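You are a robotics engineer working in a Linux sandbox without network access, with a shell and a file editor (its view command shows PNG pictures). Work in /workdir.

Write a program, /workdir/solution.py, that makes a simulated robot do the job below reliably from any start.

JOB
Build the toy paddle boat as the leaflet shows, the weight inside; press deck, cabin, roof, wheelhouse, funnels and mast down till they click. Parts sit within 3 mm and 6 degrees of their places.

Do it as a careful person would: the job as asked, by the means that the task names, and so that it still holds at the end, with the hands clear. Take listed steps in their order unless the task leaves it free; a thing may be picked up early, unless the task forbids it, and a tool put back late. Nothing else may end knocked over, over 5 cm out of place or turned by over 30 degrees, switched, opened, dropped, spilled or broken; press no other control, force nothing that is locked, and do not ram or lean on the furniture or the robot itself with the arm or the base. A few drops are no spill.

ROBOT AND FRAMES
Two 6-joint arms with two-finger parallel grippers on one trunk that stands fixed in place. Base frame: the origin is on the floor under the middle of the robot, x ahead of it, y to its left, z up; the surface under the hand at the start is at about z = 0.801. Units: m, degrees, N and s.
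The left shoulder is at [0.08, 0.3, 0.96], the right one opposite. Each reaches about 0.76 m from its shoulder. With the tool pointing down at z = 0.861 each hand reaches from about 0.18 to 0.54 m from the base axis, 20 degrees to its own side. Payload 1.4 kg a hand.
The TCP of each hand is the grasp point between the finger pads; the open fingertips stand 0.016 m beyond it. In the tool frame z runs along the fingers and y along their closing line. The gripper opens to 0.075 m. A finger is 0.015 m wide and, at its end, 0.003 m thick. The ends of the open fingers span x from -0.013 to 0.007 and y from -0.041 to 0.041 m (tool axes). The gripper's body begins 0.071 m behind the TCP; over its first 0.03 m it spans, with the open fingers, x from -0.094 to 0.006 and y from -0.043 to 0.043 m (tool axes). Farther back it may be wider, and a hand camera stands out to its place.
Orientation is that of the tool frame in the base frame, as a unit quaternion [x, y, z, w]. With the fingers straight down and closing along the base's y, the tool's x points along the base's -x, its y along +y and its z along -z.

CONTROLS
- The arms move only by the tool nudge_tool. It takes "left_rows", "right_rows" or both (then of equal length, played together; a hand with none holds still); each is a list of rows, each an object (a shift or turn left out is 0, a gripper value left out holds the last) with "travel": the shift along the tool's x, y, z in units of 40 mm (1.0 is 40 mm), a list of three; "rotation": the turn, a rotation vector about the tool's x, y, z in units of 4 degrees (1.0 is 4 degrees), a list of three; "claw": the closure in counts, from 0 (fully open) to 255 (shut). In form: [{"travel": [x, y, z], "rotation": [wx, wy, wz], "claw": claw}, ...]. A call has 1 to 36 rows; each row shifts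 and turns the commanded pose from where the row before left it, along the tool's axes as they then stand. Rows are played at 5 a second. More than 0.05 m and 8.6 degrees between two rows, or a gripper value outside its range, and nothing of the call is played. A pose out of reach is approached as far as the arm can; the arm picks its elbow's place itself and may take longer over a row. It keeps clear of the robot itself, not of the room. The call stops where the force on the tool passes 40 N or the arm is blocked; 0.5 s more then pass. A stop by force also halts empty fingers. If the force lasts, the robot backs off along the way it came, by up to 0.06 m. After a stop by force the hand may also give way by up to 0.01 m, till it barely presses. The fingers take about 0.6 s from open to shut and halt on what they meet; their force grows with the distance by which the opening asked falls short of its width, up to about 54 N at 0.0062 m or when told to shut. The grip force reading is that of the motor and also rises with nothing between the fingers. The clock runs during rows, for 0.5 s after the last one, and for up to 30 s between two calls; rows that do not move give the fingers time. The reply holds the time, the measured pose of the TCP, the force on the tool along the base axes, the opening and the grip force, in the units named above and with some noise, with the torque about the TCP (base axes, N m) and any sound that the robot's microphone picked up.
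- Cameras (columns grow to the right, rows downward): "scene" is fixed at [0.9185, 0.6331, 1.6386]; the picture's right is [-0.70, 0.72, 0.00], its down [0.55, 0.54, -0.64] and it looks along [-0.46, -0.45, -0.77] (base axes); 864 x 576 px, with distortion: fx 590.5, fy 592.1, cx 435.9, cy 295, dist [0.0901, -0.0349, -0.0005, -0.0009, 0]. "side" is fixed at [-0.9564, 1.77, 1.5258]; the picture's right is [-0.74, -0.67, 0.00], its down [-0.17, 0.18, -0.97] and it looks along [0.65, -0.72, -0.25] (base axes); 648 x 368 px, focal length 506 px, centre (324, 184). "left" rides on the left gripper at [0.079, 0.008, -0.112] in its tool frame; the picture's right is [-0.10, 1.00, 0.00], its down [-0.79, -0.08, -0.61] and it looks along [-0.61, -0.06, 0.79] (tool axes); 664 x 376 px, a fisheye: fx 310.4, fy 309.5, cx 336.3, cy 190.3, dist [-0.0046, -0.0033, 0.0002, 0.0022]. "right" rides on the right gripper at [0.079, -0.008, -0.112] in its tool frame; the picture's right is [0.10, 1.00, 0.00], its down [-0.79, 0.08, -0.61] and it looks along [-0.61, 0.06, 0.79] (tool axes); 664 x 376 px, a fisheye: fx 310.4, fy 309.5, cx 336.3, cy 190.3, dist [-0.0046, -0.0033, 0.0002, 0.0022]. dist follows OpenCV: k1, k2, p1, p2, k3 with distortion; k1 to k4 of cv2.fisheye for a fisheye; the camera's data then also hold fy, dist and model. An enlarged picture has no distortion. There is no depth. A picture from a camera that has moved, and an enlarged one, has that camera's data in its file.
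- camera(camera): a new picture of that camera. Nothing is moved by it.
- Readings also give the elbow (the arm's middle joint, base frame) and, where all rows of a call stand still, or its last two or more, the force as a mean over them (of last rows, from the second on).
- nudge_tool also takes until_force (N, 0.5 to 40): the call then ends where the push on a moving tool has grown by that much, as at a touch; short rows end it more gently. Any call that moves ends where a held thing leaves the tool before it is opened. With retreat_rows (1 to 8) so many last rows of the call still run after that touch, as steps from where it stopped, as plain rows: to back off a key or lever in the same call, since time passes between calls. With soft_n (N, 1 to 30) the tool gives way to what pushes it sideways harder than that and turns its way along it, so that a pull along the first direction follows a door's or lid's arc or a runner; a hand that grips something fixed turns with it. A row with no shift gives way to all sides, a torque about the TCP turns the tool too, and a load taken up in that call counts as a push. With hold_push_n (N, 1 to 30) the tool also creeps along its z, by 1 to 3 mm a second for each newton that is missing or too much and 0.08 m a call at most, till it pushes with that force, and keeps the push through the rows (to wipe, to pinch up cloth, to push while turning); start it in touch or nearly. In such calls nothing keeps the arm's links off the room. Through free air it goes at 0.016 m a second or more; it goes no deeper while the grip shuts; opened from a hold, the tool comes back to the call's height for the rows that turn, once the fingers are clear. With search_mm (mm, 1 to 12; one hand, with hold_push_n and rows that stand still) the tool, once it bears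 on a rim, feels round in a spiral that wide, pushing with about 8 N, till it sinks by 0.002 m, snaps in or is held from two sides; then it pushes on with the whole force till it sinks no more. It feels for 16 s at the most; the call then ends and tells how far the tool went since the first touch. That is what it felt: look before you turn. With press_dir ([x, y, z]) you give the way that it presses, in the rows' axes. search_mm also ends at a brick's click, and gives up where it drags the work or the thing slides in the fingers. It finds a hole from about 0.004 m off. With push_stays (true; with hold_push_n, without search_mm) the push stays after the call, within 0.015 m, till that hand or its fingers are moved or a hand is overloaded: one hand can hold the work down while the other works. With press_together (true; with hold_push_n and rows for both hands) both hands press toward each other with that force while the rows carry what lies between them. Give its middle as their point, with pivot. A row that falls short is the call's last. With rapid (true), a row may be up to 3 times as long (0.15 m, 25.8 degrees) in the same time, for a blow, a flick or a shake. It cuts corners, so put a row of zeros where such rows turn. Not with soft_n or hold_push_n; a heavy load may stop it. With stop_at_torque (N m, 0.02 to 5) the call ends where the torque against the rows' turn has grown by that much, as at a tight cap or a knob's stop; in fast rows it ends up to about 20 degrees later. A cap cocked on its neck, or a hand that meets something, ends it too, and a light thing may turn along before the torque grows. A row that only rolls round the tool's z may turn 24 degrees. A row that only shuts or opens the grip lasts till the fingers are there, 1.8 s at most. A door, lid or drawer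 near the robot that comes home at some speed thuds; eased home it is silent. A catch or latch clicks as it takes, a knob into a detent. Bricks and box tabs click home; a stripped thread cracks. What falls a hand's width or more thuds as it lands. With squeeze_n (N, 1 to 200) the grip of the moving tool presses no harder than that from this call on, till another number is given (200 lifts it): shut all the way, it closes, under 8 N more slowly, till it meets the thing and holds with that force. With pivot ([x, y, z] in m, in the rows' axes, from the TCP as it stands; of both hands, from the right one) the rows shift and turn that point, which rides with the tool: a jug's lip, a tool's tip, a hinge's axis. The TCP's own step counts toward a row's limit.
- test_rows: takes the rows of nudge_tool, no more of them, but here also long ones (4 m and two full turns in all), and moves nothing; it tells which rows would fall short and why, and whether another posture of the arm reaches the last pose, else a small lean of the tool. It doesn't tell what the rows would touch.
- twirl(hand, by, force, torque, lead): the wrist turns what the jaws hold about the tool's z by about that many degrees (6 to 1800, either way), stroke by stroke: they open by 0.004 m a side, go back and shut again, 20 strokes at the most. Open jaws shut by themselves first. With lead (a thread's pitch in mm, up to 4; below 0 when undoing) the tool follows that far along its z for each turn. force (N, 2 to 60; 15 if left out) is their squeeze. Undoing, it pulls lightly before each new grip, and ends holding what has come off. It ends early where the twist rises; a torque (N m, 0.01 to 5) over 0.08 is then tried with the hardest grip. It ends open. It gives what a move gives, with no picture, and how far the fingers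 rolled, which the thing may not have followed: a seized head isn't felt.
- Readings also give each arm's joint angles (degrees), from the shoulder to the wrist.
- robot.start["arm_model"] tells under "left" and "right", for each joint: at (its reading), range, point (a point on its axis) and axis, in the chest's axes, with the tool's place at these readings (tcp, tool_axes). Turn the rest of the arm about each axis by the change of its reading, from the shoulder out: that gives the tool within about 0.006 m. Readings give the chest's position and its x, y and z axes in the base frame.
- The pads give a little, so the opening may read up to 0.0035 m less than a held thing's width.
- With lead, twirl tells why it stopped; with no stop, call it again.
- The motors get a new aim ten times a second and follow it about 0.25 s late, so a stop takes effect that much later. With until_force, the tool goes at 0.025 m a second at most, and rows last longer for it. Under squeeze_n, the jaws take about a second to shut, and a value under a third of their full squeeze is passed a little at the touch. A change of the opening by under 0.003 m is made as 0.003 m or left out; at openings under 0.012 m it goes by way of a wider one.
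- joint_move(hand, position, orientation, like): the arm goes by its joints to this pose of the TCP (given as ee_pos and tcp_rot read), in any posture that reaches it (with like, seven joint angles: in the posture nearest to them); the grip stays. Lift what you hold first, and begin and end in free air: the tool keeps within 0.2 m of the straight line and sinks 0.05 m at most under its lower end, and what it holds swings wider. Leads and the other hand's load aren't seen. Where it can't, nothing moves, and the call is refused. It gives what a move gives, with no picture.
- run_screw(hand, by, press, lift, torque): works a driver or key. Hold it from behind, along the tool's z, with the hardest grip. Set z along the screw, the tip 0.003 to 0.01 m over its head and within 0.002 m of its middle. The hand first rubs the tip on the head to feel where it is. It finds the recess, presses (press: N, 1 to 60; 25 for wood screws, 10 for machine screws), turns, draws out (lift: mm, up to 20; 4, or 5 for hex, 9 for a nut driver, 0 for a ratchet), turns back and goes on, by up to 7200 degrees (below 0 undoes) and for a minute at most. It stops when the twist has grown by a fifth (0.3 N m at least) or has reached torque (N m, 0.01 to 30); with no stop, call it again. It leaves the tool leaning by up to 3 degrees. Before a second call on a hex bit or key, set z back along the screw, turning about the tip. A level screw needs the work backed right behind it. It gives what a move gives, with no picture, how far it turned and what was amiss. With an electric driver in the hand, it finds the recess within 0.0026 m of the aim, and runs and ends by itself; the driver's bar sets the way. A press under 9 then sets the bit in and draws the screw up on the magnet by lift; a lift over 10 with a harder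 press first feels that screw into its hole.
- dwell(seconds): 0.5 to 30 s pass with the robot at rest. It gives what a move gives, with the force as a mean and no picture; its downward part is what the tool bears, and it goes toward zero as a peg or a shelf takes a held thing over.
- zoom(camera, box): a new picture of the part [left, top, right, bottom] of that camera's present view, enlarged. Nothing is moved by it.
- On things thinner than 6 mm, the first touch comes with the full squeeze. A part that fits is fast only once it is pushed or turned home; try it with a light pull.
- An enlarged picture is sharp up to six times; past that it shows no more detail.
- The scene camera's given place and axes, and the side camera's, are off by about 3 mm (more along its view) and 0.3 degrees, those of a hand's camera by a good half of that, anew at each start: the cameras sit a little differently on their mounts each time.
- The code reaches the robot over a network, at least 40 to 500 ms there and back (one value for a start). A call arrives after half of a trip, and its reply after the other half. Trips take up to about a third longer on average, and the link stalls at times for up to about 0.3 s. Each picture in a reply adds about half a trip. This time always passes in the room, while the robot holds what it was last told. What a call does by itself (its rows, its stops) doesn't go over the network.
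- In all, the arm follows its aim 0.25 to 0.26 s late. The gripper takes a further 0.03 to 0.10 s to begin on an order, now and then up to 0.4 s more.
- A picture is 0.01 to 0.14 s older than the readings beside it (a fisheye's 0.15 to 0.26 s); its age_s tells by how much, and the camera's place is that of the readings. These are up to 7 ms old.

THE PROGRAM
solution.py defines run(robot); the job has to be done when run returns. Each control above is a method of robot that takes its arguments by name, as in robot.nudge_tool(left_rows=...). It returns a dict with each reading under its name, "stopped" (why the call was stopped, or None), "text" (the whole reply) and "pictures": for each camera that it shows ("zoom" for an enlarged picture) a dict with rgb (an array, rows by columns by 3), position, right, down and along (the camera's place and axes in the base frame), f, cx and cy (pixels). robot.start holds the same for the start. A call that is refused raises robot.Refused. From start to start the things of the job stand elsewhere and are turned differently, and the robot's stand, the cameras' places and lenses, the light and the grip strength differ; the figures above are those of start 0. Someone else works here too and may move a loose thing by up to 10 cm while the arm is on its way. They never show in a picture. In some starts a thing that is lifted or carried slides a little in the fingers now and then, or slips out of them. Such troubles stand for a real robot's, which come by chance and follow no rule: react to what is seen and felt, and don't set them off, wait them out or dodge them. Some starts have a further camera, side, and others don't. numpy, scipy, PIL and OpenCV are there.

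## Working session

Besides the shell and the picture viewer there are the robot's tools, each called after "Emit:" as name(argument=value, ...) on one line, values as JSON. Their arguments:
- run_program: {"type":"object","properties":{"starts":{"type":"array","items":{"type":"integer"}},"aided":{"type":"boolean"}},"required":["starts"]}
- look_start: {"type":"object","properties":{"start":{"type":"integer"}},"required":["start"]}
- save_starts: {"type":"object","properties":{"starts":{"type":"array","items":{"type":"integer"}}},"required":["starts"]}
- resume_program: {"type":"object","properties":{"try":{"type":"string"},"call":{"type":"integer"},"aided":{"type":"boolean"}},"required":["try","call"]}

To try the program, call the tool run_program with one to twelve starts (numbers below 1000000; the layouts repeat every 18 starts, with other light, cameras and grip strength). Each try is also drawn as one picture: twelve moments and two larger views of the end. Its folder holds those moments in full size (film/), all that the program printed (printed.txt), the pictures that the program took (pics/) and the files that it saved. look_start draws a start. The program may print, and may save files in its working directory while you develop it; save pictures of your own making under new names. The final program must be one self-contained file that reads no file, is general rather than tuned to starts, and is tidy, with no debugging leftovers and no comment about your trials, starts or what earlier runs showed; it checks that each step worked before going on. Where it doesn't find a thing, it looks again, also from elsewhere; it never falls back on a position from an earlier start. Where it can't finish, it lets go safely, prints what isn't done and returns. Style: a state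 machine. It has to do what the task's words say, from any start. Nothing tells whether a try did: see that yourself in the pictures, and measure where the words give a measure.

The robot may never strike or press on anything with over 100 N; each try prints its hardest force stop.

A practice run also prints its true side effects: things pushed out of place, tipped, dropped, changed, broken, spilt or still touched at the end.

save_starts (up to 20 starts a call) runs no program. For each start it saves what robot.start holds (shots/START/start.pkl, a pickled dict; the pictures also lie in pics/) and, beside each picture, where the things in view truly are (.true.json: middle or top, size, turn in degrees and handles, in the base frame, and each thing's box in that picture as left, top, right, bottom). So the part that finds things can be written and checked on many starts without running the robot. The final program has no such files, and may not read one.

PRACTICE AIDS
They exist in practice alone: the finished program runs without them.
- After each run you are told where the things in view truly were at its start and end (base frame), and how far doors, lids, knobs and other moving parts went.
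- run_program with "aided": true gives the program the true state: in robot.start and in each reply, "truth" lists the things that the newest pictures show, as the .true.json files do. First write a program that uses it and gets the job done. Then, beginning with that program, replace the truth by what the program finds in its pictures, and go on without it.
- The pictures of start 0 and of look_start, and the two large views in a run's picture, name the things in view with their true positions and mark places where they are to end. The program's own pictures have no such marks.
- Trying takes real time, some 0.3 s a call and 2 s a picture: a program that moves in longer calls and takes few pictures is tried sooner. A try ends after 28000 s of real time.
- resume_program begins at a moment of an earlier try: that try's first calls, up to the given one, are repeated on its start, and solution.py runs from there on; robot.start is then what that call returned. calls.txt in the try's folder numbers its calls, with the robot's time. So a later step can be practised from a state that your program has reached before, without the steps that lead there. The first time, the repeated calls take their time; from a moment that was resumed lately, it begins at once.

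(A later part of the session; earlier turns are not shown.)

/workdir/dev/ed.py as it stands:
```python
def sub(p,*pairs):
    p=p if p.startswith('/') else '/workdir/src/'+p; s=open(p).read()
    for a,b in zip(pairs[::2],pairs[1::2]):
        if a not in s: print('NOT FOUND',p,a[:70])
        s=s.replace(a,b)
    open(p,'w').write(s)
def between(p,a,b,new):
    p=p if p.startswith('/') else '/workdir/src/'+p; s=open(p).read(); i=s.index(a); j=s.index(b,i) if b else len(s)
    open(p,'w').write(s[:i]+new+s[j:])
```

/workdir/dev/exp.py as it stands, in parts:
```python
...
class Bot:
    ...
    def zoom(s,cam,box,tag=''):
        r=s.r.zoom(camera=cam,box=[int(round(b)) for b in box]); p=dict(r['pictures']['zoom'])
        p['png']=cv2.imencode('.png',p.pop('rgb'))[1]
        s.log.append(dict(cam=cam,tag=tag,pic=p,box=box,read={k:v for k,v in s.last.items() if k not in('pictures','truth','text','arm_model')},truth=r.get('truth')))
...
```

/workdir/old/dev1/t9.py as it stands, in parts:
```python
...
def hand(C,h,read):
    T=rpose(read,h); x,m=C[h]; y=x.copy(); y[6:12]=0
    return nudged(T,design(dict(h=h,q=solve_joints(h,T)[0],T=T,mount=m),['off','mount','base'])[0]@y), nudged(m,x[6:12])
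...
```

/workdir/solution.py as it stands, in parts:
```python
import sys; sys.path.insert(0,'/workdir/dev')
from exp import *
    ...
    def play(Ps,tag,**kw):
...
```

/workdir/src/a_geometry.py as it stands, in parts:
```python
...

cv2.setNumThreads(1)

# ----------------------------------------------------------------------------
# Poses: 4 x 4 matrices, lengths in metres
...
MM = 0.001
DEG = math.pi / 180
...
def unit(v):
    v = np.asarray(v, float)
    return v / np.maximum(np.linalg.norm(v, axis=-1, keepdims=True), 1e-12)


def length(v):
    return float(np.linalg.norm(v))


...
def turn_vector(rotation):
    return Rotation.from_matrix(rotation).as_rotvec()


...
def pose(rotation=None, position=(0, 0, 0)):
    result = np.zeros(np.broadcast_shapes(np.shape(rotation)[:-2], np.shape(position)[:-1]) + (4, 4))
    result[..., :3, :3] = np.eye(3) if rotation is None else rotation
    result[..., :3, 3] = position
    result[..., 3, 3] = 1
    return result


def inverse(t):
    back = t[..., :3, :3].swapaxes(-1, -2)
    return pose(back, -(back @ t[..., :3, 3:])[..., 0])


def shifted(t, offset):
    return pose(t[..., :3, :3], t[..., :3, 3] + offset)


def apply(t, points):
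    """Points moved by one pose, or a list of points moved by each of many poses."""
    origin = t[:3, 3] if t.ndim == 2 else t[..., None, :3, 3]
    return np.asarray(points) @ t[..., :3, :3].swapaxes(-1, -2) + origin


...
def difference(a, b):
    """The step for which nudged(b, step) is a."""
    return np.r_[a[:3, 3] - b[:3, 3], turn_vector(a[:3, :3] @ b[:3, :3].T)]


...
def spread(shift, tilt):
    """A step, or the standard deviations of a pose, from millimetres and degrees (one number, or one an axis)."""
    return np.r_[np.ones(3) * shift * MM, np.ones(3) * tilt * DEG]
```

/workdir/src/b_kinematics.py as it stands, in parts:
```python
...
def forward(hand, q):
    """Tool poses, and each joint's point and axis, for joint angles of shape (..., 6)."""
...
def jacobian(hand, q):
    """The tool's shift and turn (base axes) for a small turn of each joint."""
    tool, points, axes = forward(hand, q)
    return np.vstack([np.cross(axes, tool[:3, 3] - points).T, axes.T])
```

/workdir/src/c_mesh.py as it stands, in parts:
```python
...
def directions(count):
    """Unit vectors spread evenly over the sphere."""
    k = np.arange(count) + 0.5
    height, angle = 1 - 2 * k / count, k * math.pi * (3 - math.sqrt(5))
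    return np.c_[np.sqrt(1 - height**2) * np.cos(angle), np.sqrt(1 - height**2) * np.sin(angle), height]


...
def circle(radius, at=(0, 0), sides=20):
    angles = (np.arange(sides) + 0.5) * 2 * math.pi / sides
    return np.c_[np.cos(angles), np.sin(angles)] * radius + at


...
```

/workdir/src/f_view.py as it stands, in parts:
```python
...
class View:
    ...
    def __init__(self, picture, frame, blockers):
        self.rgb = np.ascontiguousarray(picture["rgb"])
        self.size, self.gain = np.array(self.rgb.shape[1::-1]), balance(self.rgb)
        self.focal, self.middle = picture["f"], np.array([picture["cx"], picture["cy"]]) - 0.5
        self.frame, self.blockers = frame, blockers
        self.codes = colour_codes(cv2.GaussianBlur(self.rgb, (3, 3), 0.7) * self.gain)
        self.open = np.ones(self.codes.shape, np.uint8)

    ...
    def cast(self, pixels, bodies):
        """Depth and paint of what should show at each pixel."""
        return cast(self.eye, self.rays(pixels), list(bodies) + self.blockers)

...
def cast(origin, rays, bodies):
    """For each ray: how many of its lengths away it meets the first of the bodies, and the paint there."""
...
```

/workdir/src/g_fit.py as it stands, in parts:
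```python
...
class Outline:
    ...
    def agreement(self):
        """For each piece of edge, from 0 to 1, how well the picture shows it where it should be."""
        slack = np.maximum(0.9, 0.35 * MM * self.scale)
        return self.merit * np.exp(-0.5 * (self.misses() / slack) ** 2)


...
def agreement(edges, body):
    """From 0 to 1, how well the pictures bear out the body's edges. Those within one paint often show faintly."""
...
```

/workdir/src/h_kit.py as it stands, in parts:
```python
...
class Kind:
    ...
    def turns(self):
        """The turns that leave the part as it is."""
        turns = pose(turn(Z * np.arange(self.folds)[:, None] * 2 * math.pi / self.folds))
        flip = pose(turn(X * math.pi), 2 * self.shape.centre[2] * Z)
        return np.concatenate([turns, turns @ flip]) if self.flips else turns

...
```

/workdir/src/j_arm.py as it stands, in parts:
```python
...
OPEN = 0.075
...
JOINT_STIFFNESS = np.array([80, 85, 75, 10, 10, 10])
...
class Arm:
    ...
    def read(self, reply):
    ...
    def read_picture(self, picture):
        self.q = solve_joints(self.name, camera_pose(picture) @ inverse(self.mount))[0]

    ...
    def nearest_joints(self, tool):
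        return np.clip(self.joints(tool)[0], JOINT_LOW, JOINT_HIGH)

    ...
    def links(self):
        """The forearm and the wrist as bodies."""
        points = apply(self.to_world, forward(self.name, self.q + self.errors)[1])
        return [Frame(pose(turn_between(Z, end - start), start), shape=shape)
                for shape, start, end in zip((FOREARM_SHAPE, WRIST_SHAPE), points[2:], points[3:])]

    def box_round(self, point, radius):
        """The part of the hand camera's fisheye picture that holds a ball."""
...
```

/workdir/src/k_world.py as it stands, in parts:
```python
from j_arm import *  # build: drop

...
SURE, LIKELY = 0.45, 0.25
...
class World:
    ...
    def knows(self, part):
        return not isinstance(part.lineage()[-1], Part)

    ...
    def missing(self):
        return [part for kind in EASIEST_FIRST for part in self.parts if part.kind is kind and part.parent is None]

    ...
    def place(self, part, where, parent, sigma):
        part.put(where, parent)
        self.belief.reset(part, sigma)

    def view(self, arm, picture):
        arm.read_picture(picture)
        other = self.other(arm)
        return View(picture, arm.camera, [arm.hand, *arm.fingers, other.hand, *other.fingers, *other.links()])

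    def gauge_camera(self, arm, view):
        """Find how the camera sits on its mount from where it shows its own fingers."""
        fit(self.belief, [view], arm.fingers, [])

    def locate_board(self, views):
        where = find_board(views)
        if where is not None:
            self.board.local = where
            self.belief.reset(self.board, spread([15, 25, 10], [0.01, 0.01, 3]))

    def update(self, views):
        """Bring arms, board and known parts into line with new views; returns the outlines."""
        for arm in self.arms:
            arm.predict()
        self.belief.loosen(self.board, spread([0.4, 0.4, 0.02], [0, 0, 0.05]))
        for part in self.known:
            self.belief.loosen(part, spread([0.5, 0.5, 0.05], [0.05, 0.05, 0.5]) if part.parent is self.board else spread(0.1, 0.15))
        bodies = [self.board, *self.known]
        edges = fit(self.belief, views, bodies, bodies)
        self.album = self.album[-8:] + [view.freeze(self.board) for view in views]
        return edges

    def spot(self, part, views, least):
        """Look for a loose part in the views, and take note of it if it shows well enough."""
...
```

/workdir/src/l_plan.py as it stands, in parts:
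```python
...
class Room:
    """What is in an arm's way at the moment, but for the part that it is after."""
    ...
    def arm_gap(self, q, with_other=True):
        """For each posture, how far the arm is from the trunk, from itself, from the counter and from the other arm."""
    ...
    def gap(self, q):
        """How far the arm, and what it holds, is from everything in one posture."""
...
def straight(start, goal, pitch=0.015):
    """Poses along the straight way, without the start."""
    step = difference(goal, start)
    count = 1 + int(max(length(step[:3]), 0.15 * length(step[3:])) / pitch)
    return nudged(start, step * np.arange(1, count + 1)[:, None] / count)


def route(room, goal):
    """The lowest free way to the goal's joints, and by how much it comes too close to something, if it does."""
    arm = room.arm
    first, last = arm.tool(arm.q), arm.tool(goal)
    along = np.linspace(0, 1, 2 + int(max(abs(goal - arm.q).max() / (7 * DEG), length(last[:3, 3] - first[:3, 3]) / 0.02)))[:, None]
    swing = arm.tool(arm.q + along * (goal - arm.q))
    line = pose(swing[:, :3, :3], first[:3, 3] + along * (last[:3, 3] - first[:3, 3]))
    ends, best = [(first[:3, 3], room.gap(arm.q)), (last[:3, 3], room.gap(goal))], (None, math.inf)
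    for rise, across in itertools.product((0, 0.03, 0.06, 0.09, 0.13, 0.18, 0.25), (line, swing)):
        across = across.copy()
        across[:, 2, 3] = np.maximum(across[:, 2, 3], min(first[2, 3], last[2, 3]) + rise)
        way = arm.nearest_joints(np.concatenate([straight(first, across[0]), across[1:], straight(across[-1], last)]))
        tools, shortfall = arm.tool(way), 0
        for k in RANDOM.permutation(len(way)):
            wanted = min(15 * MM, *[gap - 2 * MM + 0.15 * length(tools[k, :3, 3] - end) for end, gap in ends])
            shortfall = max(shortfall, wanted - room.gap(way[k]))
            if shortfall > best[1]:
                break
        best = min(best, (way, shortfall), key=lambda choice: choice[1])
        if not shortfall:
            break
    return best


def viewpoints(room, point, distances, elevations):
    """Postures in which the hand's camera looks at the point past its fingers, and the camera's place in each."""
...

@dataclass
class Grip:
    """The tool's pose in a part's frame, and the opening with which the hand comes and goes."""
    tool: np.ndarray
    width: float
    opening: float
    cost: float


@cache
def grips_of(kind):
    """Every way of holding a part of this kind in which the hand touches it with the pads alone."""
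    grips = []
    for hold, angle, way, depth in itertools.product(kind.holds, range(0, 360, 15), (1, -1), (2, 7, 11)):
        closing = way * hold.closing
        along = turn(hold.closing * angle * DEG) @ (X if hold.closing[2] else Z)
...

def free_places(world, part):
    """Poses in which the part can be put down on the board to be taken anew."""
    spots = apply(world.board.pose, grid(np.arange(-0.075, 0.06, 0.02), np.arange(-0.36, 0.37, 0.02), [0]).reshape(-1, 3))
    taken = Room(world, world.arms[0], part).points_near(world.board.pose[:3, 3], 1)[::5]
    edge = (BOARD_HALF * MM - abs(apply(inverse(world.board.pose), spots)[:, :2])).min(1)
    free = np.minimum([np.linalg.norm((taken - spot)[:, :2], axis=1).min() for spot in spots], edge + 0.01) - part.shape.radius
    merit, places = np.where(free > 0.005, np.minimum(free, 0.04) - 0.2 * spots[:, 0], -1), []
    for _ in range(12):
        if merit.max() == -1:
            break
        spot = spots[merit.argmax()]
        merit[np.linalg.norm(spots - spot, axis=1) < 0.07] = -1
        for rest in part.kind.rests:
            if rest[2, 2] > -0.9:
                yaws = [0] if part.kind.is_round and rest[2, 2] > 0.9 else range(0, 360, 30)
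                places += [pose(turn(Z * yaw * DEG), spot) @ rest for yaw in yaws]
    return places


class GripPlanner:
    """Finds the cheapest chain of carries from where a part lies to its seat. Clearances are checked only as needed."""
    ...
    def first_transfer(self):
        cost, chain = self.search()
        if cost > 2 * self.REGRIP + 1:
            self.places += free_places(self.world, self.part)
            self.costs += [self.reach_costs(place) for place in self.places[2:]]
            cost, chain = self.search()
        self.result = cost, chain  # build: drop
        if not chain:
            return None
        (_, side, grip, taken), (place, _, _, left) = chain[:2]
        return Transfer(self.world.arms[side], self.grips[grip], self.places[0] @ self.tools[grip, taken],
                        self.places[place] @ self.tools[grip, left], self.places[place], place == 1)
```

```bash
cd /workdir && cat > dev/build.py <<'EOF'
"""build.py [dev]: concatenate src/*.py to solution.py; dev keeps the lines marked '# dev'"""
import sys,glob,re
dev='dev' in sys.argv[1:]
out=open('/workdir/src/_head.txt').read()
for f in sorted(glob.glob('/workdir/src/[a-z]_*.py')):
    out+=''.join(l for l in open(f) if '# build: drop' not in l and (dev or not l.rstrip().endswith('# dev')))
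out=re.sub(r'\n{4,}','\n\n\n',out)
if dev: out+='\n\n'+open('/workdir/dev/tracer.py').read()+''.join('\n'+a for a in sys.argv[2:])+'\n'
open('/workdir/solution.py','w').write(out)
compile(out,'solution.py','exec'); print(len(out.splitlines()),'lines')
EOF
cat > src/_head.txt <<'EOF'
"""Builds the toy paddle boat.

The parts are found by fitting their models to pictures from the two hand cameras. The same fits tell how far each hand
is from where its joints say it is. One hand carries a part while the other watches it meet its seat, and a state machine
works through the leaflet's steps, checking each one before it goes on.
"""

EOF
cat > dev/tracer.py <<'EOF'
# ---- development tracing ----
import sys, time, pickle, traceback, os
np.set_printoptions(precision=1, suppress=True, linewidth=200)
TR = dict(n=0, calls=0, clock=0, out=None, truth={})
def trace(*a):
    print('%4.0f c%d p%d' % (TR['clock'], TR['calls'], TR['n']), *a, file=TR['out'], flush=True)
def mmdeg(d): return np.r_[d[:3] / MM, d[3:] / DEG]
def nm(b): return b.kind.name.split()[-1][:7] if isinstance(b, Part) else 'board' if b.shape.radius > .3 else 'finger'
def trace_look(world, views, edges):
    for view in views:
        TR['n'] += 1
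        im = view.rgb[:, :, ::-1].copy()
        for o in edges:
            if o.view is view:
                for p, a in zip(o.place()[0], o.agreement()):
                    cv2.circle(im, tuple((np.clip(p, -99, 999) * 16).astype(int).tolist()), 14, (0, 255, 0) if a > .5 else (255, 255, 0) if a > .2 else (255, 0, 255), -1, cv2.LINE_AA, 4)
        cv2.putText(im, str(TR['n']), (5, 25), 0, .9, (255, 255, 255), 2)
        cv2.imwrite('o%03d.jpg' % TR['n'], im)
    bodies = list(dict.fromkeys(o.body for o in edges))
    trace('   look', ' '.join('%s %.2f/%d' % (nm(b), agreement(edges, b), sum(len(o.index) for o in edges if o.body is b)) for b in bodies))
    pickle.dump(dict(n=TR['n'], views=[dict(pose=v.frame.pose, f=v.focal, middle=v.middle, call=v.call, arm=v.arm_name) for v in views], board=world.board.pose,
                     parts=[(p.kind.name, p.pose if world.knows(p) else None, p.done, any(p is a.held for a in world.arms)) for p in world.parts],
                     arms=[dict(q=a.q, hand=a.hand.pose, width=a.width, base=a.base.local, offsets=a.offsets.local, play=a.play.local, camera=a.camera.local) for a in world.arms], truth=dict(TR['truth'])), TR['log'])
    TR['log'].flush()
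class Spy:
    def __init__(s, robot): s.robot, s.start, s.Refused = robot, robot.start, robot.Refused
    def __getattr__(s, name):
        def call(**kw):
            r = getattr(s.robot, name)(**kw); TR['calls'] += 1; TR['clock'] = r.get('clock', TR['clock'])
            for t in r.get('truth') or []: TR['truth'][t['name']] = t
            if name != 'zoom':
                extra = [l for l in r['text'].splitlines() if not l.startswith(('left_', 'right_', 'chest', 'clock'))]
                if extra != TR.get('extra') or r['stopped']: trace('      TEXT', extra, r['stopped'], [k for k in r if not k.startswith(('left_', 'right_', 'chest', 'clock'))])
                TR['extra'] = extra
            return r
        return call
plain_run = run
def run(robot):
    TR['out'], TR['log'] = open('out.txt', 'w'), open('looks.pkl', 'wb')
    try: plain_run(Spy(robot))
    except Exception: trace(traceback.format_exc()); print(traceback.format_exc()[-300:])
    trace('cpu %.0f' % time.process_time())
EOF
cat > /tmp/e.py <<'EOF'
import sys; sys.path.insert(0,'/workdir/dev')
from ed import *
sub('a_geometry.py','cv2.setNumThreads(1)\n','cv2.setNumThreads(1)\nTR = dict(calls=0); trace = trace_look = mmdeg = nm = lambda *a: None  # build: drop\n')
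sub('f_view.py','        self.frame, self.blockers = frame, blockers\n','        self.frame, self.blockers = frame, blockers\n        self.call, self.arm_name = TR["calls"], TR.get("arm")  # dev\n')
sub('k_world.py','        self.album = self.album[-8:]','        trace_look(self, views, edges)  # dev\n        self.album = self.album[-8:]',
 '        fit(self.belief, [view], arm.fingers, [])\n','        edges = \\\n        fit(self.belief, [view], arm.fingers, [])\n        trace_look(self, [view], edges); trace("mount", mmdeg(difference(arm.camera.local, arm.mount)))  # dev\n'.replace('edges = \\\n        fit','edges = fit'),
 '        arm.read_picture(picture)\n','        arm.read_picture(picture)\n        TR["arm"] = arm.name  # dev\n')
sub('l_plan.py','count = 1 + int(max(length(step[:3]), 0.15 * length(step[3:])) / pitch)','count = 1 + int(max(length(step[:3]) / pitch, length(step[3:]) / (8.2 * DEG)))',
 'length(last[:3, 3] - first[:3, 3]) / 0.02)','length(last[:3, 3] - first[:3, 3]) / 0.028)')
between('l_plan.py','@dataclass\nclass Transfer','def free_places','''@dataclass
class Transfer:
    """One carry: the tool's pose in the part's frame, and the part's pose on the frame that it is brought to."""
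    arm: Arm
    grip: Grip
    grasp: np.ndarray
    onto: Frame
    place: np.ndarray

    @property
    def goal(self):
        return self.onto.pose @ self.place


''')
between('l_plan.py','        return Transfer(self.world.arms[side]',None,'''        turns = self.part.kind.turns
        onto, where = (self.part.support, self.part.seat) if place == 1 else (self.world.board, self.rooms[0].to_board @ self.places[place])
        return Transfer(self.world.arms[side], self.grips[grip], self.tools[grip, taken], onto,
                        where @ turns[left] @ inverse(turns[taken]))
''')
EOF
python /tmp/e.py
cat > src/m_rig.py <<'EOF'
from l_plan import *  # build: drop


# ----------------------------------------------------------------------------
# Moving the arms and taking pictures
# ----------------------------------------------------------------------------

ROW_TRAVEL, ROW_TURN, MOST_ROWS = 0.04, 4 * DEG, 36
SQUEEZE = 35


class Setback(Exception):
    """A move or a step did not come out as it should."""


def lookout(arm, outwards=-8):
    """A high posture from which the hand's camera has the counter in view."""
    return np.radians([outwards * SIDE[arm.name], 8, 72, 85, 0, 0])


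class Rig:
    def __init__(self, robot, world):
        self.robot, self.world = robot, world
        self.clicks = 0

    def send(self, arm, rows, **options):
        for first in range(0, len(rows), MOST_ROWS):
            reply = self.robot.nudge_tool(**{f"{arm.name}_rows": rows[first:first + MOST_ROWS]}, **options)
            for each in self.world.arms:
                each.read(reply)
            self.clicks += "click" in reply["text"]
            if reply["stopped"]:
                arm.aim, arm.trim = arm.q, np.zeros(6)
                raise Setback(f"the {arm.name} arm was stopped: {reply['stopped']}")

    def follow(self, arm, way):
        """Command the arm through these postures, and let it come to rest."""
        aims = np.clip(np.array(way) + arm.trim, JOINT_LOW, JOINT_HIGH)
        rows, last = [], forward(arm.name, arm.aim)[0]
        for target in forward(arm.name, aims)[0]:
            for step in straight(last, target, 0.045):
                change, last = inverse(last) @ step, step
                rows.append({"travel": (change[:3, 3] / ROW_TRAVEL).tolist(),
                             "rotation": (turn_vector(change[:3, :3]) / ROW_TURN).tolist()})
        arm.aim = aims[-1]
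        self.send(arm, rows + [{}])
        trace("      move", arm.name, len(rows), "miss", mmdeg(difference(arm.tool(arm.q), arm.tool(way[-1]))), "lag", (arm.aim - arm.q) / DEG, "F", arm.force)  # dev

    def slide(self, arm, tool, pitch=0.012):
        """Take the tool straight to a pose, by so many metres a row."""
        self.follow(arm, arm.nearest_joints(straight(arm.tool(arm.aim - arm.trim), tool, pitch)))

    def settle(self, arm, tool, tolerance, point=(0, 0, 0)):
        """Correct the command till a point of the tool has got where it should; the joints trail it by their friction."""
        goal = arm.nearest_joints(tool)
        for _ in range(6):
            if length(apply(arm.tool(goal), point) - apply(arm.tool(arm.q), point)) < tolerance:
                return True
            arm.trim = np.clip(arm.aim - arm.q, -2 * DEG, 2 * DEG)
            self.follow(arm, [goal])
        return False

    def set_opening(self, arm, opening):
        if abs(arm.width - opening) > 2 * MM:
            self.send(arm, [{"claw": round(255 * (1 - opening / OPEN))}], squeeze_n=SQUEEZE)
            trace("      opening", opening / MM, arm.width / MM)  # dev

    def travel(self, arm, goal):
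        """Take the arm to a posture by a free way; the other arm makes room if it has to."""
        room, other = Room(self.world, arm), self.world.other(arm)
        way, shortfall = route(room, goal)
        if not other.held and (shortfall or room.arm_gap(goal) < min(0.05, room.arm_gap(goal, False))):
            self.park(other)
            way, shortfall = route(Room(self.world, arm), goal)
        trace("    travel", arm.name, goal / DEG, "shortfall %.1f" % (shortfall / MM))  # dev
        if shortfall > 8 * MM:
            raise Setback(f"there is no free way for the {arm.name} arm")
        arm.trim = np.zeros(6)
        self.follow(arm, way)

    def park(self, arm):
        if abs(arm.q - lookout(arm, 30)).max() > 5 * DEG:
            self.follow(arm, route(Room(self.world, arm), lookout(arm, 30))[0])

    def snap(self, arm, point, radius):
        picture = self.robot.zoom(camera=arm.name, box=arm.box_round(point, radius))["pictures"]["zoom"]
        return self.world.view(arm, picture)

    def look(self, arms, point, radius):
        return self.world.update([self.snap(arm, point, radius) for arm in arms])

    def aim_camera(self, arm, point, radius, distances, elevations, but=(), unlike=()):
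        """Bring the hand's camera where it has a ball in view, from another side than the given eyes; False if it can't."""
        world, room, other = self.world, Room(self.world, arm), self.world.other(arm)
        postures, eyes = viewpoints(room, point, distances, elevations)
        screens = [other.hand, *other.fingers, *other.links(), *[part for part in world.known if part not in but]]
        hidden = np.mean([cast(spot, eyes - spot, screens)[0] < 1 for spot in point + radius * directions(10)], 0)
        costs = 4 * hidden + 0.25 * abs(postures - arm.q).max(1) + 3 * np.linalg.norm(eyes - point, axis=1)
        for eye in unlike:
            costs += 1.5 * (unit(eyes - point) @ unit(eye - point)) ** 2
        free = (postures[k] for k in np.argsort(costs)[:150] if room.gap(postures[k]) > 0.02)
        for posture in itertools.islice(free, 4):
            way, shortfall = route(room, posture)
            if not shortfall:
                trace("    aim", arm.name, posture / DEG, "of", len(postures))  # dev
                arm.trim = np.zeros(6)
                self.follow(arm, way)
                return True
        trace("    NO VIEWPOINT", arm.name, len(postures))  # dev
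        return False
EOF
cat > src/n_machine.py <<'EOF'
from m_rig import *  # build: drop


# ----------------------------------------------------------------------------
# The state machine
# ----------------------------------------------------------------------------

class State(Enum):
    SURVEY = auto()
    CHOOSE = auto()
    SEARCH = auto()
    FETCH = auto()
    SET_DOWN = auto()
    FIT = auto()
    PRESS = auto()
    CHECK = auto()
    RECOVER = auto()
    FINISH = auto()
    END = auto()


STAND_OFF = 0.045


def backed_off(tool, by=STAND_OFF):
    return shifted(tool, -by * tool[:3, 2])


class Builder:
    def __init__(self, robot):
        self.world = World(robot.start)
        self.rig = Rig(robot, self.world)
        self.part = self.transfer = None
        self.shunned, self.attempts = [], 0

    def run(self):
        state = State.SURVEY
        while state is not State.END:
            trace(state.name, self.part and nm(self.part))  # dev
            try:
                state = getattr(self, state.name.lower())()
            except Setback as setback:
                trace("SETBACK", setback)  # dev
                state = State.RECOVER

    def survey(self):
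        world, rig = self.world, self.rig
        for arm in world.arms:
            rig.slide(arm, shifted(arm.hand.pose, Z * max(0, 1.0 - arm.hand.pose[2, 3])), 0.03)
            rig.follow(arm, np.linspace(arm.aim, lookout(arm), 8)[1:])
            world.gauge_camera(arm, rig.snap(arm, arm.hand.pose[:3, 3], 0.055))
        views = [rig.snap(arm, apply(arm.camera.pose, (0, -0.5, 1)), 2) for arm in world.arms]
        world.locate_board(views)
        world.update(views)
        self.spot_all(world.missing[:5], SURE)
        for arm in world.arms:
            for y in (0.12, 0.37):
                point = apply(world.board.pose, (0.01, y * SIDE[arm.name], 0))
                if rig.aim_camera(arm, point, 0.1, (0.3, 0.36), (55, 65), world.known):
                    rig.look([arm], point, 0.18)
        self.spot_all(world.missing, SURE)
        self.spot_all(world.missing, LIKELY)
        return State.CHOOSE

    def spot_all(self, parts, least):
        for part in parts:
            sighting = self.world.spot(part, self.world.album, least)
            trace("  spot", nm(part), sighting and ("%.2f" % sighting.quality, part.local[:3, 3] / MM, part.local[2, :3]))  # dev

    def choose(self):
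        part = next((part for part in self.world.parts[1:] if not part.done), None)
        if part is not self.part:
            self.part, self.shunned, self.attempts = part, [], 0
        self.attempts += 1
        if part is None or self.attempts > 3 or not self.world.knows(part):
            return State.FINISH
        self.transfer = GripPlanner(self.world, part, self.shunned).first_transfer()
        return State.FETCH if self.transfer else State.FINISH

    def fetch(self):
        world, rig, part, transfer, arm = self.world, self.rig, self.part, self.transfer, self.transfer.arm
        rig.set_opening(arm, transfer.grip.opening)
        rig.travel(arm, arm.nearest_joints(backed_off(part.pose @ transfer.grasp)))
        rig.look([arm], part.centre, part.shape.radius + 0.05)
        rig.slide(arm, backed_off(part.pose @ transfer.grasp, 0.02))
        rig.look([arm], part.centre, part.shape.radius + 0.02)
        tool = part.pose @ transfer.grasp
        rig.slide(arm, tool, 0.006)
        rig.settle(arm, tool, MM)
        rig.look([arm], part.centre, part.shape.radius + 0.02)
        trace("  grasp miss", mmdeg(difference(inverse(arm.hand.pose) @ part.pose, inverse(transfer.grasp))))  # dev
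        rig.set_opening(arm, 0)
        if not -5 * MM < arm.width - transfer.grip.width < 3 * MM:
            raise Setback(f"the fingers missed the {part.kind.name}")
        arm.held = part
        world.place(part, inverse(transfer.grasp), None, spread([1.5, 0.5, 1.5], 2.5))
        part.parent = arm.hand
        rig.slide(arm, shifted(tool, Z * 0.03), 0.008)
        rig.look([arm], part.centre, part.shape.radius + 0.01)
        trace("  in hand", mmdeg(difference(part.local, inverse(transfer.grasp))))  # dev
        return State.SET_DOWN if transfer.onto is world.board else State.FIT

    def over(self, height):
        """The tool's pose with the held part so high above its goal."""
        return shifted(self.transfer.goal, Z * height) @ inverse(self.part.local)

    def let_go(self):
        part, transfer, arm = self.part, self.transfer, self.transfer.arm
        self.rig.set_opening(arm, transfer.grip.opening)
        arm.held = None
        self.world.place(part, transfer.goal, transfer.onto, spread(2, 3))
        self.rig.slide(arm, backed_off(arm.hand.pose), 0.008)

    def set_down(self):
        rig, part, arm = self.rig, self.part, self.transfer.arm
        rig.travel(arm, arm.nearest_joints(self.over(0.025)))
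        rig.look([arm], part.centre, 0.2)
        rig.slide(arm, self.over(3 * MM), 0.008)
        rig.settle(arm, self.over(3 * MM), 1.5 * MM)
        rig.slide(arm, self.over(-1.5 * MM), 0.002)
        self.let_go()
        rig.look([arm], part.centre, part.shape.radius + 0.04)
        return State.CHOOSE

    def fit(self):
        world, rig, part, transfer, arm = self.world, self.rig, self.part, self.transfer, self.transfer.arm
        kind, other = part.kind, world.other(arm)
        rig.travel(arm, arm.nearest_joints(self.over(kind.depth + 0.02)))
        rig.look([arm], transfer.goal[:3, 3], 0.13)
        mouth, radius = transfer.goal[:3, 3] + Z * kind.depth, part.shape.radius + 0.03
        watched = rig.aim_camera(other, mouth + Z * 0.01, 0.012, (0.2, 0.26, 0.33, 0.42), (15, 25, 35, 50), [part], [arm.camera.pose[:3, 3]])
        self.eyes = [arm, other] if watched else [arm]
        rig.look(self.eyes, mouth, 0.11)
        for _ in range(4):
            tool = self.over(kind.depth + 2 * MM)
            rig.slide(arm, tool, 0.006)
            rig.settle(arm, tool, 0.6 * MM, part.local[:3, 3])
            rig.look(self.eyes, mouth, radius)
            miss = difference(part.pose, shifted(transfer.goal, Z * kind.depth))
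            trace("  above", mmdeg(miss), "in hand", mmdeg(difference(part.local, inverse(transfer.grasp))))  # dev
            if length(miss[:2]) < 0.8 * MM and length(miss[3:]) < 2 * DEG:
                break
        clicks = rig.clicks
        rig.slide(arm, self.over(kind.depth - 5 * MM), 0.002)
        trace("  engaged", mmdeg(difference(part.pose, transfer.goal)))  # dev
        rig.slide(arm, self.over(kind.drop), 0.003)
        rig.look(self.eyes, mouth, radius)
        trace("  down", mmdeg(difference(part.pose, transfer.goal)))  # dev
        if kind.press_points:
            for force in (8, 16, 24, 31):
                if rig.clicks > clicks:
                    break
                wrench = np.r_[-Z, np.cross(part.pose[:3, 3] - arm.hand.pose[:3, 3], -Z)] * force
                arm.trim = np.zeros(6)
                rig.follow(arm, np.linspace(arm.aim, arm.q + wrench @ jacobian(arm.name, arm.q + arm.errors) / JOINT_STIFFNESS, 4)[1:])
                trace("  pressed", force, mmdeg(difference(part.pose, transfer.goal)))  # dev
            part.clicked = rig.clicks > clicks
        arm.trim = np.zeros(6)
        rig.follow(arm, np.linspace(arm.aim, arm.q, 3)[1:])
        self.let_go()
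        return State.CHECK

    def check(self):
        part = self.part
        self.rig.look(self.eyes, part.centre, part.shape.radius + 0.04)
        trace("  CHECKED", nm(part), part.clicked, mmdeg(difference(part.pose, self.transfer.goal)))  # dev
        part.done = True
        return State.CHOOSE

    def recover(self):
        return State.END

    def finish(self):
        for arm in self.world.arms:
            self.rig.park(arm)
        return State.END


def run(robot):
    Builder(robot).run()
EOF
python dev/build.py dev && cd dev && timeout 200 python t15.py 3 4 5 7 11 12 16
```

```text
1917 lines
{'hull': 0, 'deck': 29, 'roof': 160, 'paddle wheel': 51, 'cabin': 268, 'wheelhouse': 108, 'funnel': 78, 'life ring': 72, 'mast': 54, 'flag': 664, 'weight': 252}
3  weight 1.3:Rw20/0>0 deck 0.6:Lw36/15>15 ring 1.1:Lw30/0>0 wheel 2.2:Lw46/0>0 cabin 0.1:Rw48/0>0 roof 0.8:Rw56/0>0 wheelh 0.1:Rw33/15>15 funnel 1.4:Rw19/28>60 funnel 2.4:Rw19/13>75 mast 0.0:Rw12/0>0 flag 1.6:Rw14/30>30 2s
4  weight 1.9:Lw20/15>15 deck 0.6:Lw36/15>15 ring 1.2:Rw30/0>0 wheel 2.2:Lw46/0>0 cabin 0.1:Rw48/0>0 roof 0.7:Rw56/0>0 wheelh 0.1:Rw33/15>15 funnel 1.5:Rw19/44>45 funnel 2.6:Rw19/58>30 mast 0.0:Rw12/0>0 flag 1.1:Rw14/15>15 1s
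5  weight 1.3:Rw40/0>0 deck 1.0:Lw36/30>30 ring 1.1:Rw30/0>0 wheel 2.2:Lw46/0>0 cabin 0.2:Rw48/15>15 roof 0.7:Rw56/0>0 wheelh 0.0:Rw33/0>0 funnel 2.0:Rw19/28>60 funnel 5.6:Rw44/30>3+Lw19/29>60 mast 0.0:Rw12/0>0 flag 2.1:Lw14/45>45 3s
7  weight 2.6:Rw40/30>30 deck 1.7:Lw36/45>45 ring 1.9:Rw30/15>15 wheel 2.4:Lw46/0>30 cabin 2.5:Rw5/30>30 roof 2.5:Rw56/15>15+Lw56/45>45 wheelh 0.5:Rw33/30>30 funnel 1.4:Rw19/28>60 funnel 2.4:Rw19/17>16+Lw19/29>60 mast 1.0:Rw12/30>30 flag 3.1:Lw14/0>0+Rw14/45>45 2s
11  weight 3.6:Lw20/45>45 deck 1.7:Lw36/45>45 ring 1.1:Rw30/0>0 wheel 2.4:Lw46/0>30 cabin 0.1:Rw48/0>0 roof 1.2:Rw18/15>15 wheelh 0.1:Rw33/15>15 funnel 0.4:Rw19/15>15 funnel 1.7:Rw19/28>60 mast 0.0:Rw12/0>0 flag 1.1:Rw14/15>15 1s
12  weight 1.3:Rw20/0>0 deck 0.6:Lw36/15>15 ring 1.4:Lw30/0>0 wheel 2.2:Lw46/0>0 cabin 0.2:Rw48/15>15 roof 0.7:Rw56/0>0 wheelh 0.1:Rw33/0>0 funnel 0.4:Rw19/15>15 funnel 1.7:Rw19/28>60 mast 0.0:Rw12/0>0 flag 1.5:Lw14/30>30 1s
16  weight 1.3:Lw20/0>0 deck 0.5:Lw36/0>0 ring 1.1:Lw30/0>0 wheel 2.2:Lw46/0>0 cabin 0.2:Rw48/15>15 roof 0.8:Rw56/15>15 wheelh 0.0:Lw33/0>0 funnel 4.9:Rw19/15>90 funnel 2.1:Lw19/13>75 mast 0.5:Rw12/30>30 flag 1.1:Lw14/15>15 2s
```

Emit:
run_program(starts=[3,4,12], aided=true)

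```text
start 3: the program ran to its end; ended at 42 s after 18 calls; force stops 0; side effects: none; picture: runs/010_start3/film.png
truly, at the start (base frame, m): boat hull middle [0.411, -0.018, 0.837], turned -88.0 degrees; metal weight middle [0.321, 0.042, 0.82], turned -179.0 degrees; paddle wheel middle [0.35, 0.266, 0.831], turned -88.0 degrees; green flag middle [0.405, 0.14, 0.818], turned -126.0 degrees; life ring middle [0.302, 0.11, 0.814], turned -32.0 degrees; boat deck middle [0.45, 0.263, 0.819], turned -88.0 degrees; boat cabin middle [0.478, -0.203, 0.826], turned -88.0 degrees; cabin roof middle [0.506, -0.436, 0.823], turned 113.0 degrees; boat wheelhouse middle [0.409, -0.257, 0.824], turned 4.0 degrees; orange funnel middle [0.38, -0.434, 0.819], turned 85.0 degrees; orange funnel middle [0.497, -0.128, 0.819], turned -80.0 degrees; boat mast middle [0.38, -0.391, 0.85], turned -88.0 degrees; spare toothbrush head middle [0.561, 0.286, 0.839], turned -88.0 degrees; spare toothbrush head middle [0.562, 0.256, 0.839], turned -88.0 degrees; tweezers middle [0.568, 0.362, 0.804], turned -8.0 degrees; dabber dish middle [0.593, -0.298, 0.892], slid to -0.0 (shut 0.0, open 0.004)
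truly, at the end (base frame, m): boat hull middle [0.411, -0.018, 0.837], turned -88.0 degrees; metal weight middle [0.321, 0.042, 0.82], turned -179.0 degrees; paddle wheel middle [0.35, 0.266, 0.831], turned -88.0 degrees; green flag middle [0.405, 0.14, 0.818], turned -126.0 degrees; life ring middle [0.302, 0.11, 0.814], turned -32.0 degrees; boat deck middle [0.45, 0.263, 0.819], turned -88.0 degrees; boat cabin middle [0.478, -0.203, 0.826], turned -88.0 degrees; cabin roof middle [0.506, -0.436, 0.823], turned 113.0 degrees; boat wheelhouse middle [0.409, -0.257, 0.824], turned 4.0 degrees; orange funnel middle [0.38, -0.434, 0.819], turned 85.0 degrees; orange funnel middle [0.497, -0.128, 0.819], turned -80.0 degrees; boat mast middle [0.38, -0.391, 0.85], turned -88.0 degrees; pacifier middle [0.564, 0.471, 0.824], turned -88.0 degrees; dabber dish middle [0.593, -0.298, 0.892], slid to -0.0 (shut 0.0, open 0.004); gel pot lid middle [0.597, -0.408, 0.828], turned -88.0 degrees; dental retainer middle [0.574, 0.563, 0.807], turned -68.0 degrees
truly, parts that move: dabber dish slides from 0 (shut) to 4 (open) mm: -0 at the start, -0 to -0 on the way, -0 at the end

start 4: the program ran to its end; ended at 201 s after 128 calls; force stops 0; side effects: none; picture: runs/010_start4/film.png
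truly, at the start (base frame, m): boat hull middle [0.415, -0.04, 0.839], turned -88.0 degrees; metal weight middle [0.356, 0.322, 0.823], turned -172.0 degrees; paddle wheel middle [0.347, 0.182, 0.834], turned -83.0 degrees; green flag middle [0.304, 0.119, 0.82], turned -169.0 degrees; life ring middle [0.506, -0.082, 0.817], turned 93.0 degrees; boat deck middle [0.447, 0.187, 0.821], turned -83.0 degrees; boat cabin middle [0.486, -0.279, 0.829], turned 172.0 degrees; cabin roof middle [0.513, -0.434, 0.826], turned -140.0 degrees; boat wheelhouse middle [0.319, -0.058, 0.827], turned 75.0 degrees; orange funnel middle [0.388, -0.446, 0.821], turned 37.0 degrees; orange funnel middle [0.436, -0.504, 0.821], turned 11.0 degrees; boat mast middle [0.432, -0.471, 0.852], turned -83.0 degrees; tweezers middle [0.556, 0.295, 0.807], turned -3.0 degrees; spare toothbrush head middle [0.555, 0.219, 0.842], turned -83.0 degrees; pacifier middle [0.542, 0.404, 0.827], turned -83.0 degrees; spare toothbrush head middle [0.558, 0.189, 0.842], turned -83.0 degrees
truly, at the end (base frame, m): boat hull middle [0.415, -0.039, 0.839], turned -88.0 degrees; metal weight middle [0.415, -0.051, 0.847], turned 92.0 degrees; paddle wheel middle [0.347, 0.182, 0.834], turned -83.0 degrees; green flag middle [0.304, 0.119, 0.82], turned -169.0 degrees; life ring middle [0.506, -0.082, 0.817], turned 93.0 degrees; boat deck middle [0.416, -0.06, 0.857], turned -88.0 degrees; boat cabin middle [0.486, -0.279, 0.829], turned 172.0 degrees; cabin roof middle [0.513, -0.434, 0.826], turned -140.0 degrees; boat wheelhouse middle [0.319, -0.058, 0.827], turned 75.0 degrees; orange funnel middle [0.388, -0.446, 0.821], turned -4.0 degrees; orange funnel middle [0.436, -0.504, 0.821], turned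 -30.0 degrees; boat mast middle [0.432, -0.471, 0.852], turned -83.0 degrees; pacifier middle [0.542, 0.404, 0.827], turned -83.0 degrees; dental retainer middle [0.545, 0.496, 0.809], turned -63.0 degrees; dabber dish middle [0.636, -0.361, 0.894], slid to -0.0 (shut 0.0, open 0.004); tweezers middle [0.556, 0.295, 0.807], turned -3.0 degrees
truly, parts that move: dabber dish slides from 0 (shut) to 4 (open) mm: -0 at the start, -0 to -0 on the way, -0 at the end; nail care drawer slides from 0 (shut) to 425 (open) mm: 0 at the start, 0 to 0 on the way, 0 at the end; makeup drawer slides from 0 (shut) to 425 (open) mm: 0 at the start, 0 to 0 on the way, 0 at the end

start 12: the program ran to its end; ended at 139 s after 99 calls; force stops 0; side effects: none; picture: runs/010_start12/film.png
truly, at the start (base frame, m): boat hull middle [0.406, -0.041, 0.841], turned -91.0 degrees; metal weight middle [0.302, 0.04, 0.825], turned 164.0 degrees; paddle wheel middle [0.32, 0.28, 0.835], turned -26.0 degrees; green flag middle [0.323, 0.386, 0.822], turned 17.0 degrees; life ring middle [0.479, 0.077, 0.819], turned -95.0 degrees; boat deck middle [0.462, 0.237, 0.823], turned -91.0 degrees; boat cabin middle [0.464, -0.242, 0.831], turned -177.0 degrees; cabin roof middle [0.455, -0.404, 0.828], turned 126.0 degrees; boat wheelhouse middle [0.29, -0.256, 0.829], turned 178.0 degrees; orange funnel middle [0.283, -0.328, 0.823], turned 63.0 degrees; orange funnel middle [0.385, -0.335, 0.823], turned 42.0 degrees; boat mast middle [0.354, -0.412, 0.854], turned -91.0 degrees; dabber dish middle [0.573, -0.343, 0.896], slid to -0.0 (shut 0.0, open 0.004); polish remover dabber middle [0.573, -0.343, 0.847], turned -91.0 degrees; spare toothbrush head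 middle [0.576, 0.242, 0.844], turned -91.0 degrees; spare toothbrush head middle [0.576, 0.212, 0.844], turned -91.0 degrees
truly, at the end (base frame, m): boat hull middle [0.406, -0.042, 0.841], turned -92.0 degrees; metal weight middle [0.405, -0.054, 0.849], turned 88.0 degrees; paddle wheel middle [0.32, 0.28, 0.835], turned -26.0 degrees; green flag middle [0.323, 0.386, 0.822], turned 17.0 degrees; life ring middle [0.479, 0.077, 0.819], turned -95.0 degrees; boat deck middle [0.406, -0.058, 0.878], turned -92.0 degrees; boat cabin middle [0.464, -0.242, 0.831], turned -177.0 degrees; cabin roof middle [0.455, -0.404, 0.828], turned 126.0 degrees; boat wheelhouse middle [0.29, -0.256, 0.829], turned 178.0 degrees; orange funnel middle [0.283, -0.328, 0.823], turned 63.0 degrees; orange funnel middle [0.385, -0.335, 0.823], turned 42.0 degrees; boat mast middle [0.354, -0.412, 0.854], turned -91.0 degrees; dabber dish middle [0.573, -0.343, 0.896], slid to -0.0 (shut 0.0, open 0.004); gel pot lid middle [0.57, -0.453, 0.833], turned -91.0 degrees; polish remover dabber middle [0.573, -0.343, 0.847], turned -91.0 degrees; first false fingernail middle [0.569, -0.521, 0.825], turned -91.0 degrees
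truly, parts that move: dabber dish slides from 0 (shut) to 4 (open) mm: -0 at the start, -0 to -0 on the way, -0 at the end; nail care drawer slides from 0 (shut) to 425 (open) mm: 0 at the start, 0 to 0 on the way, 0 at the end
```

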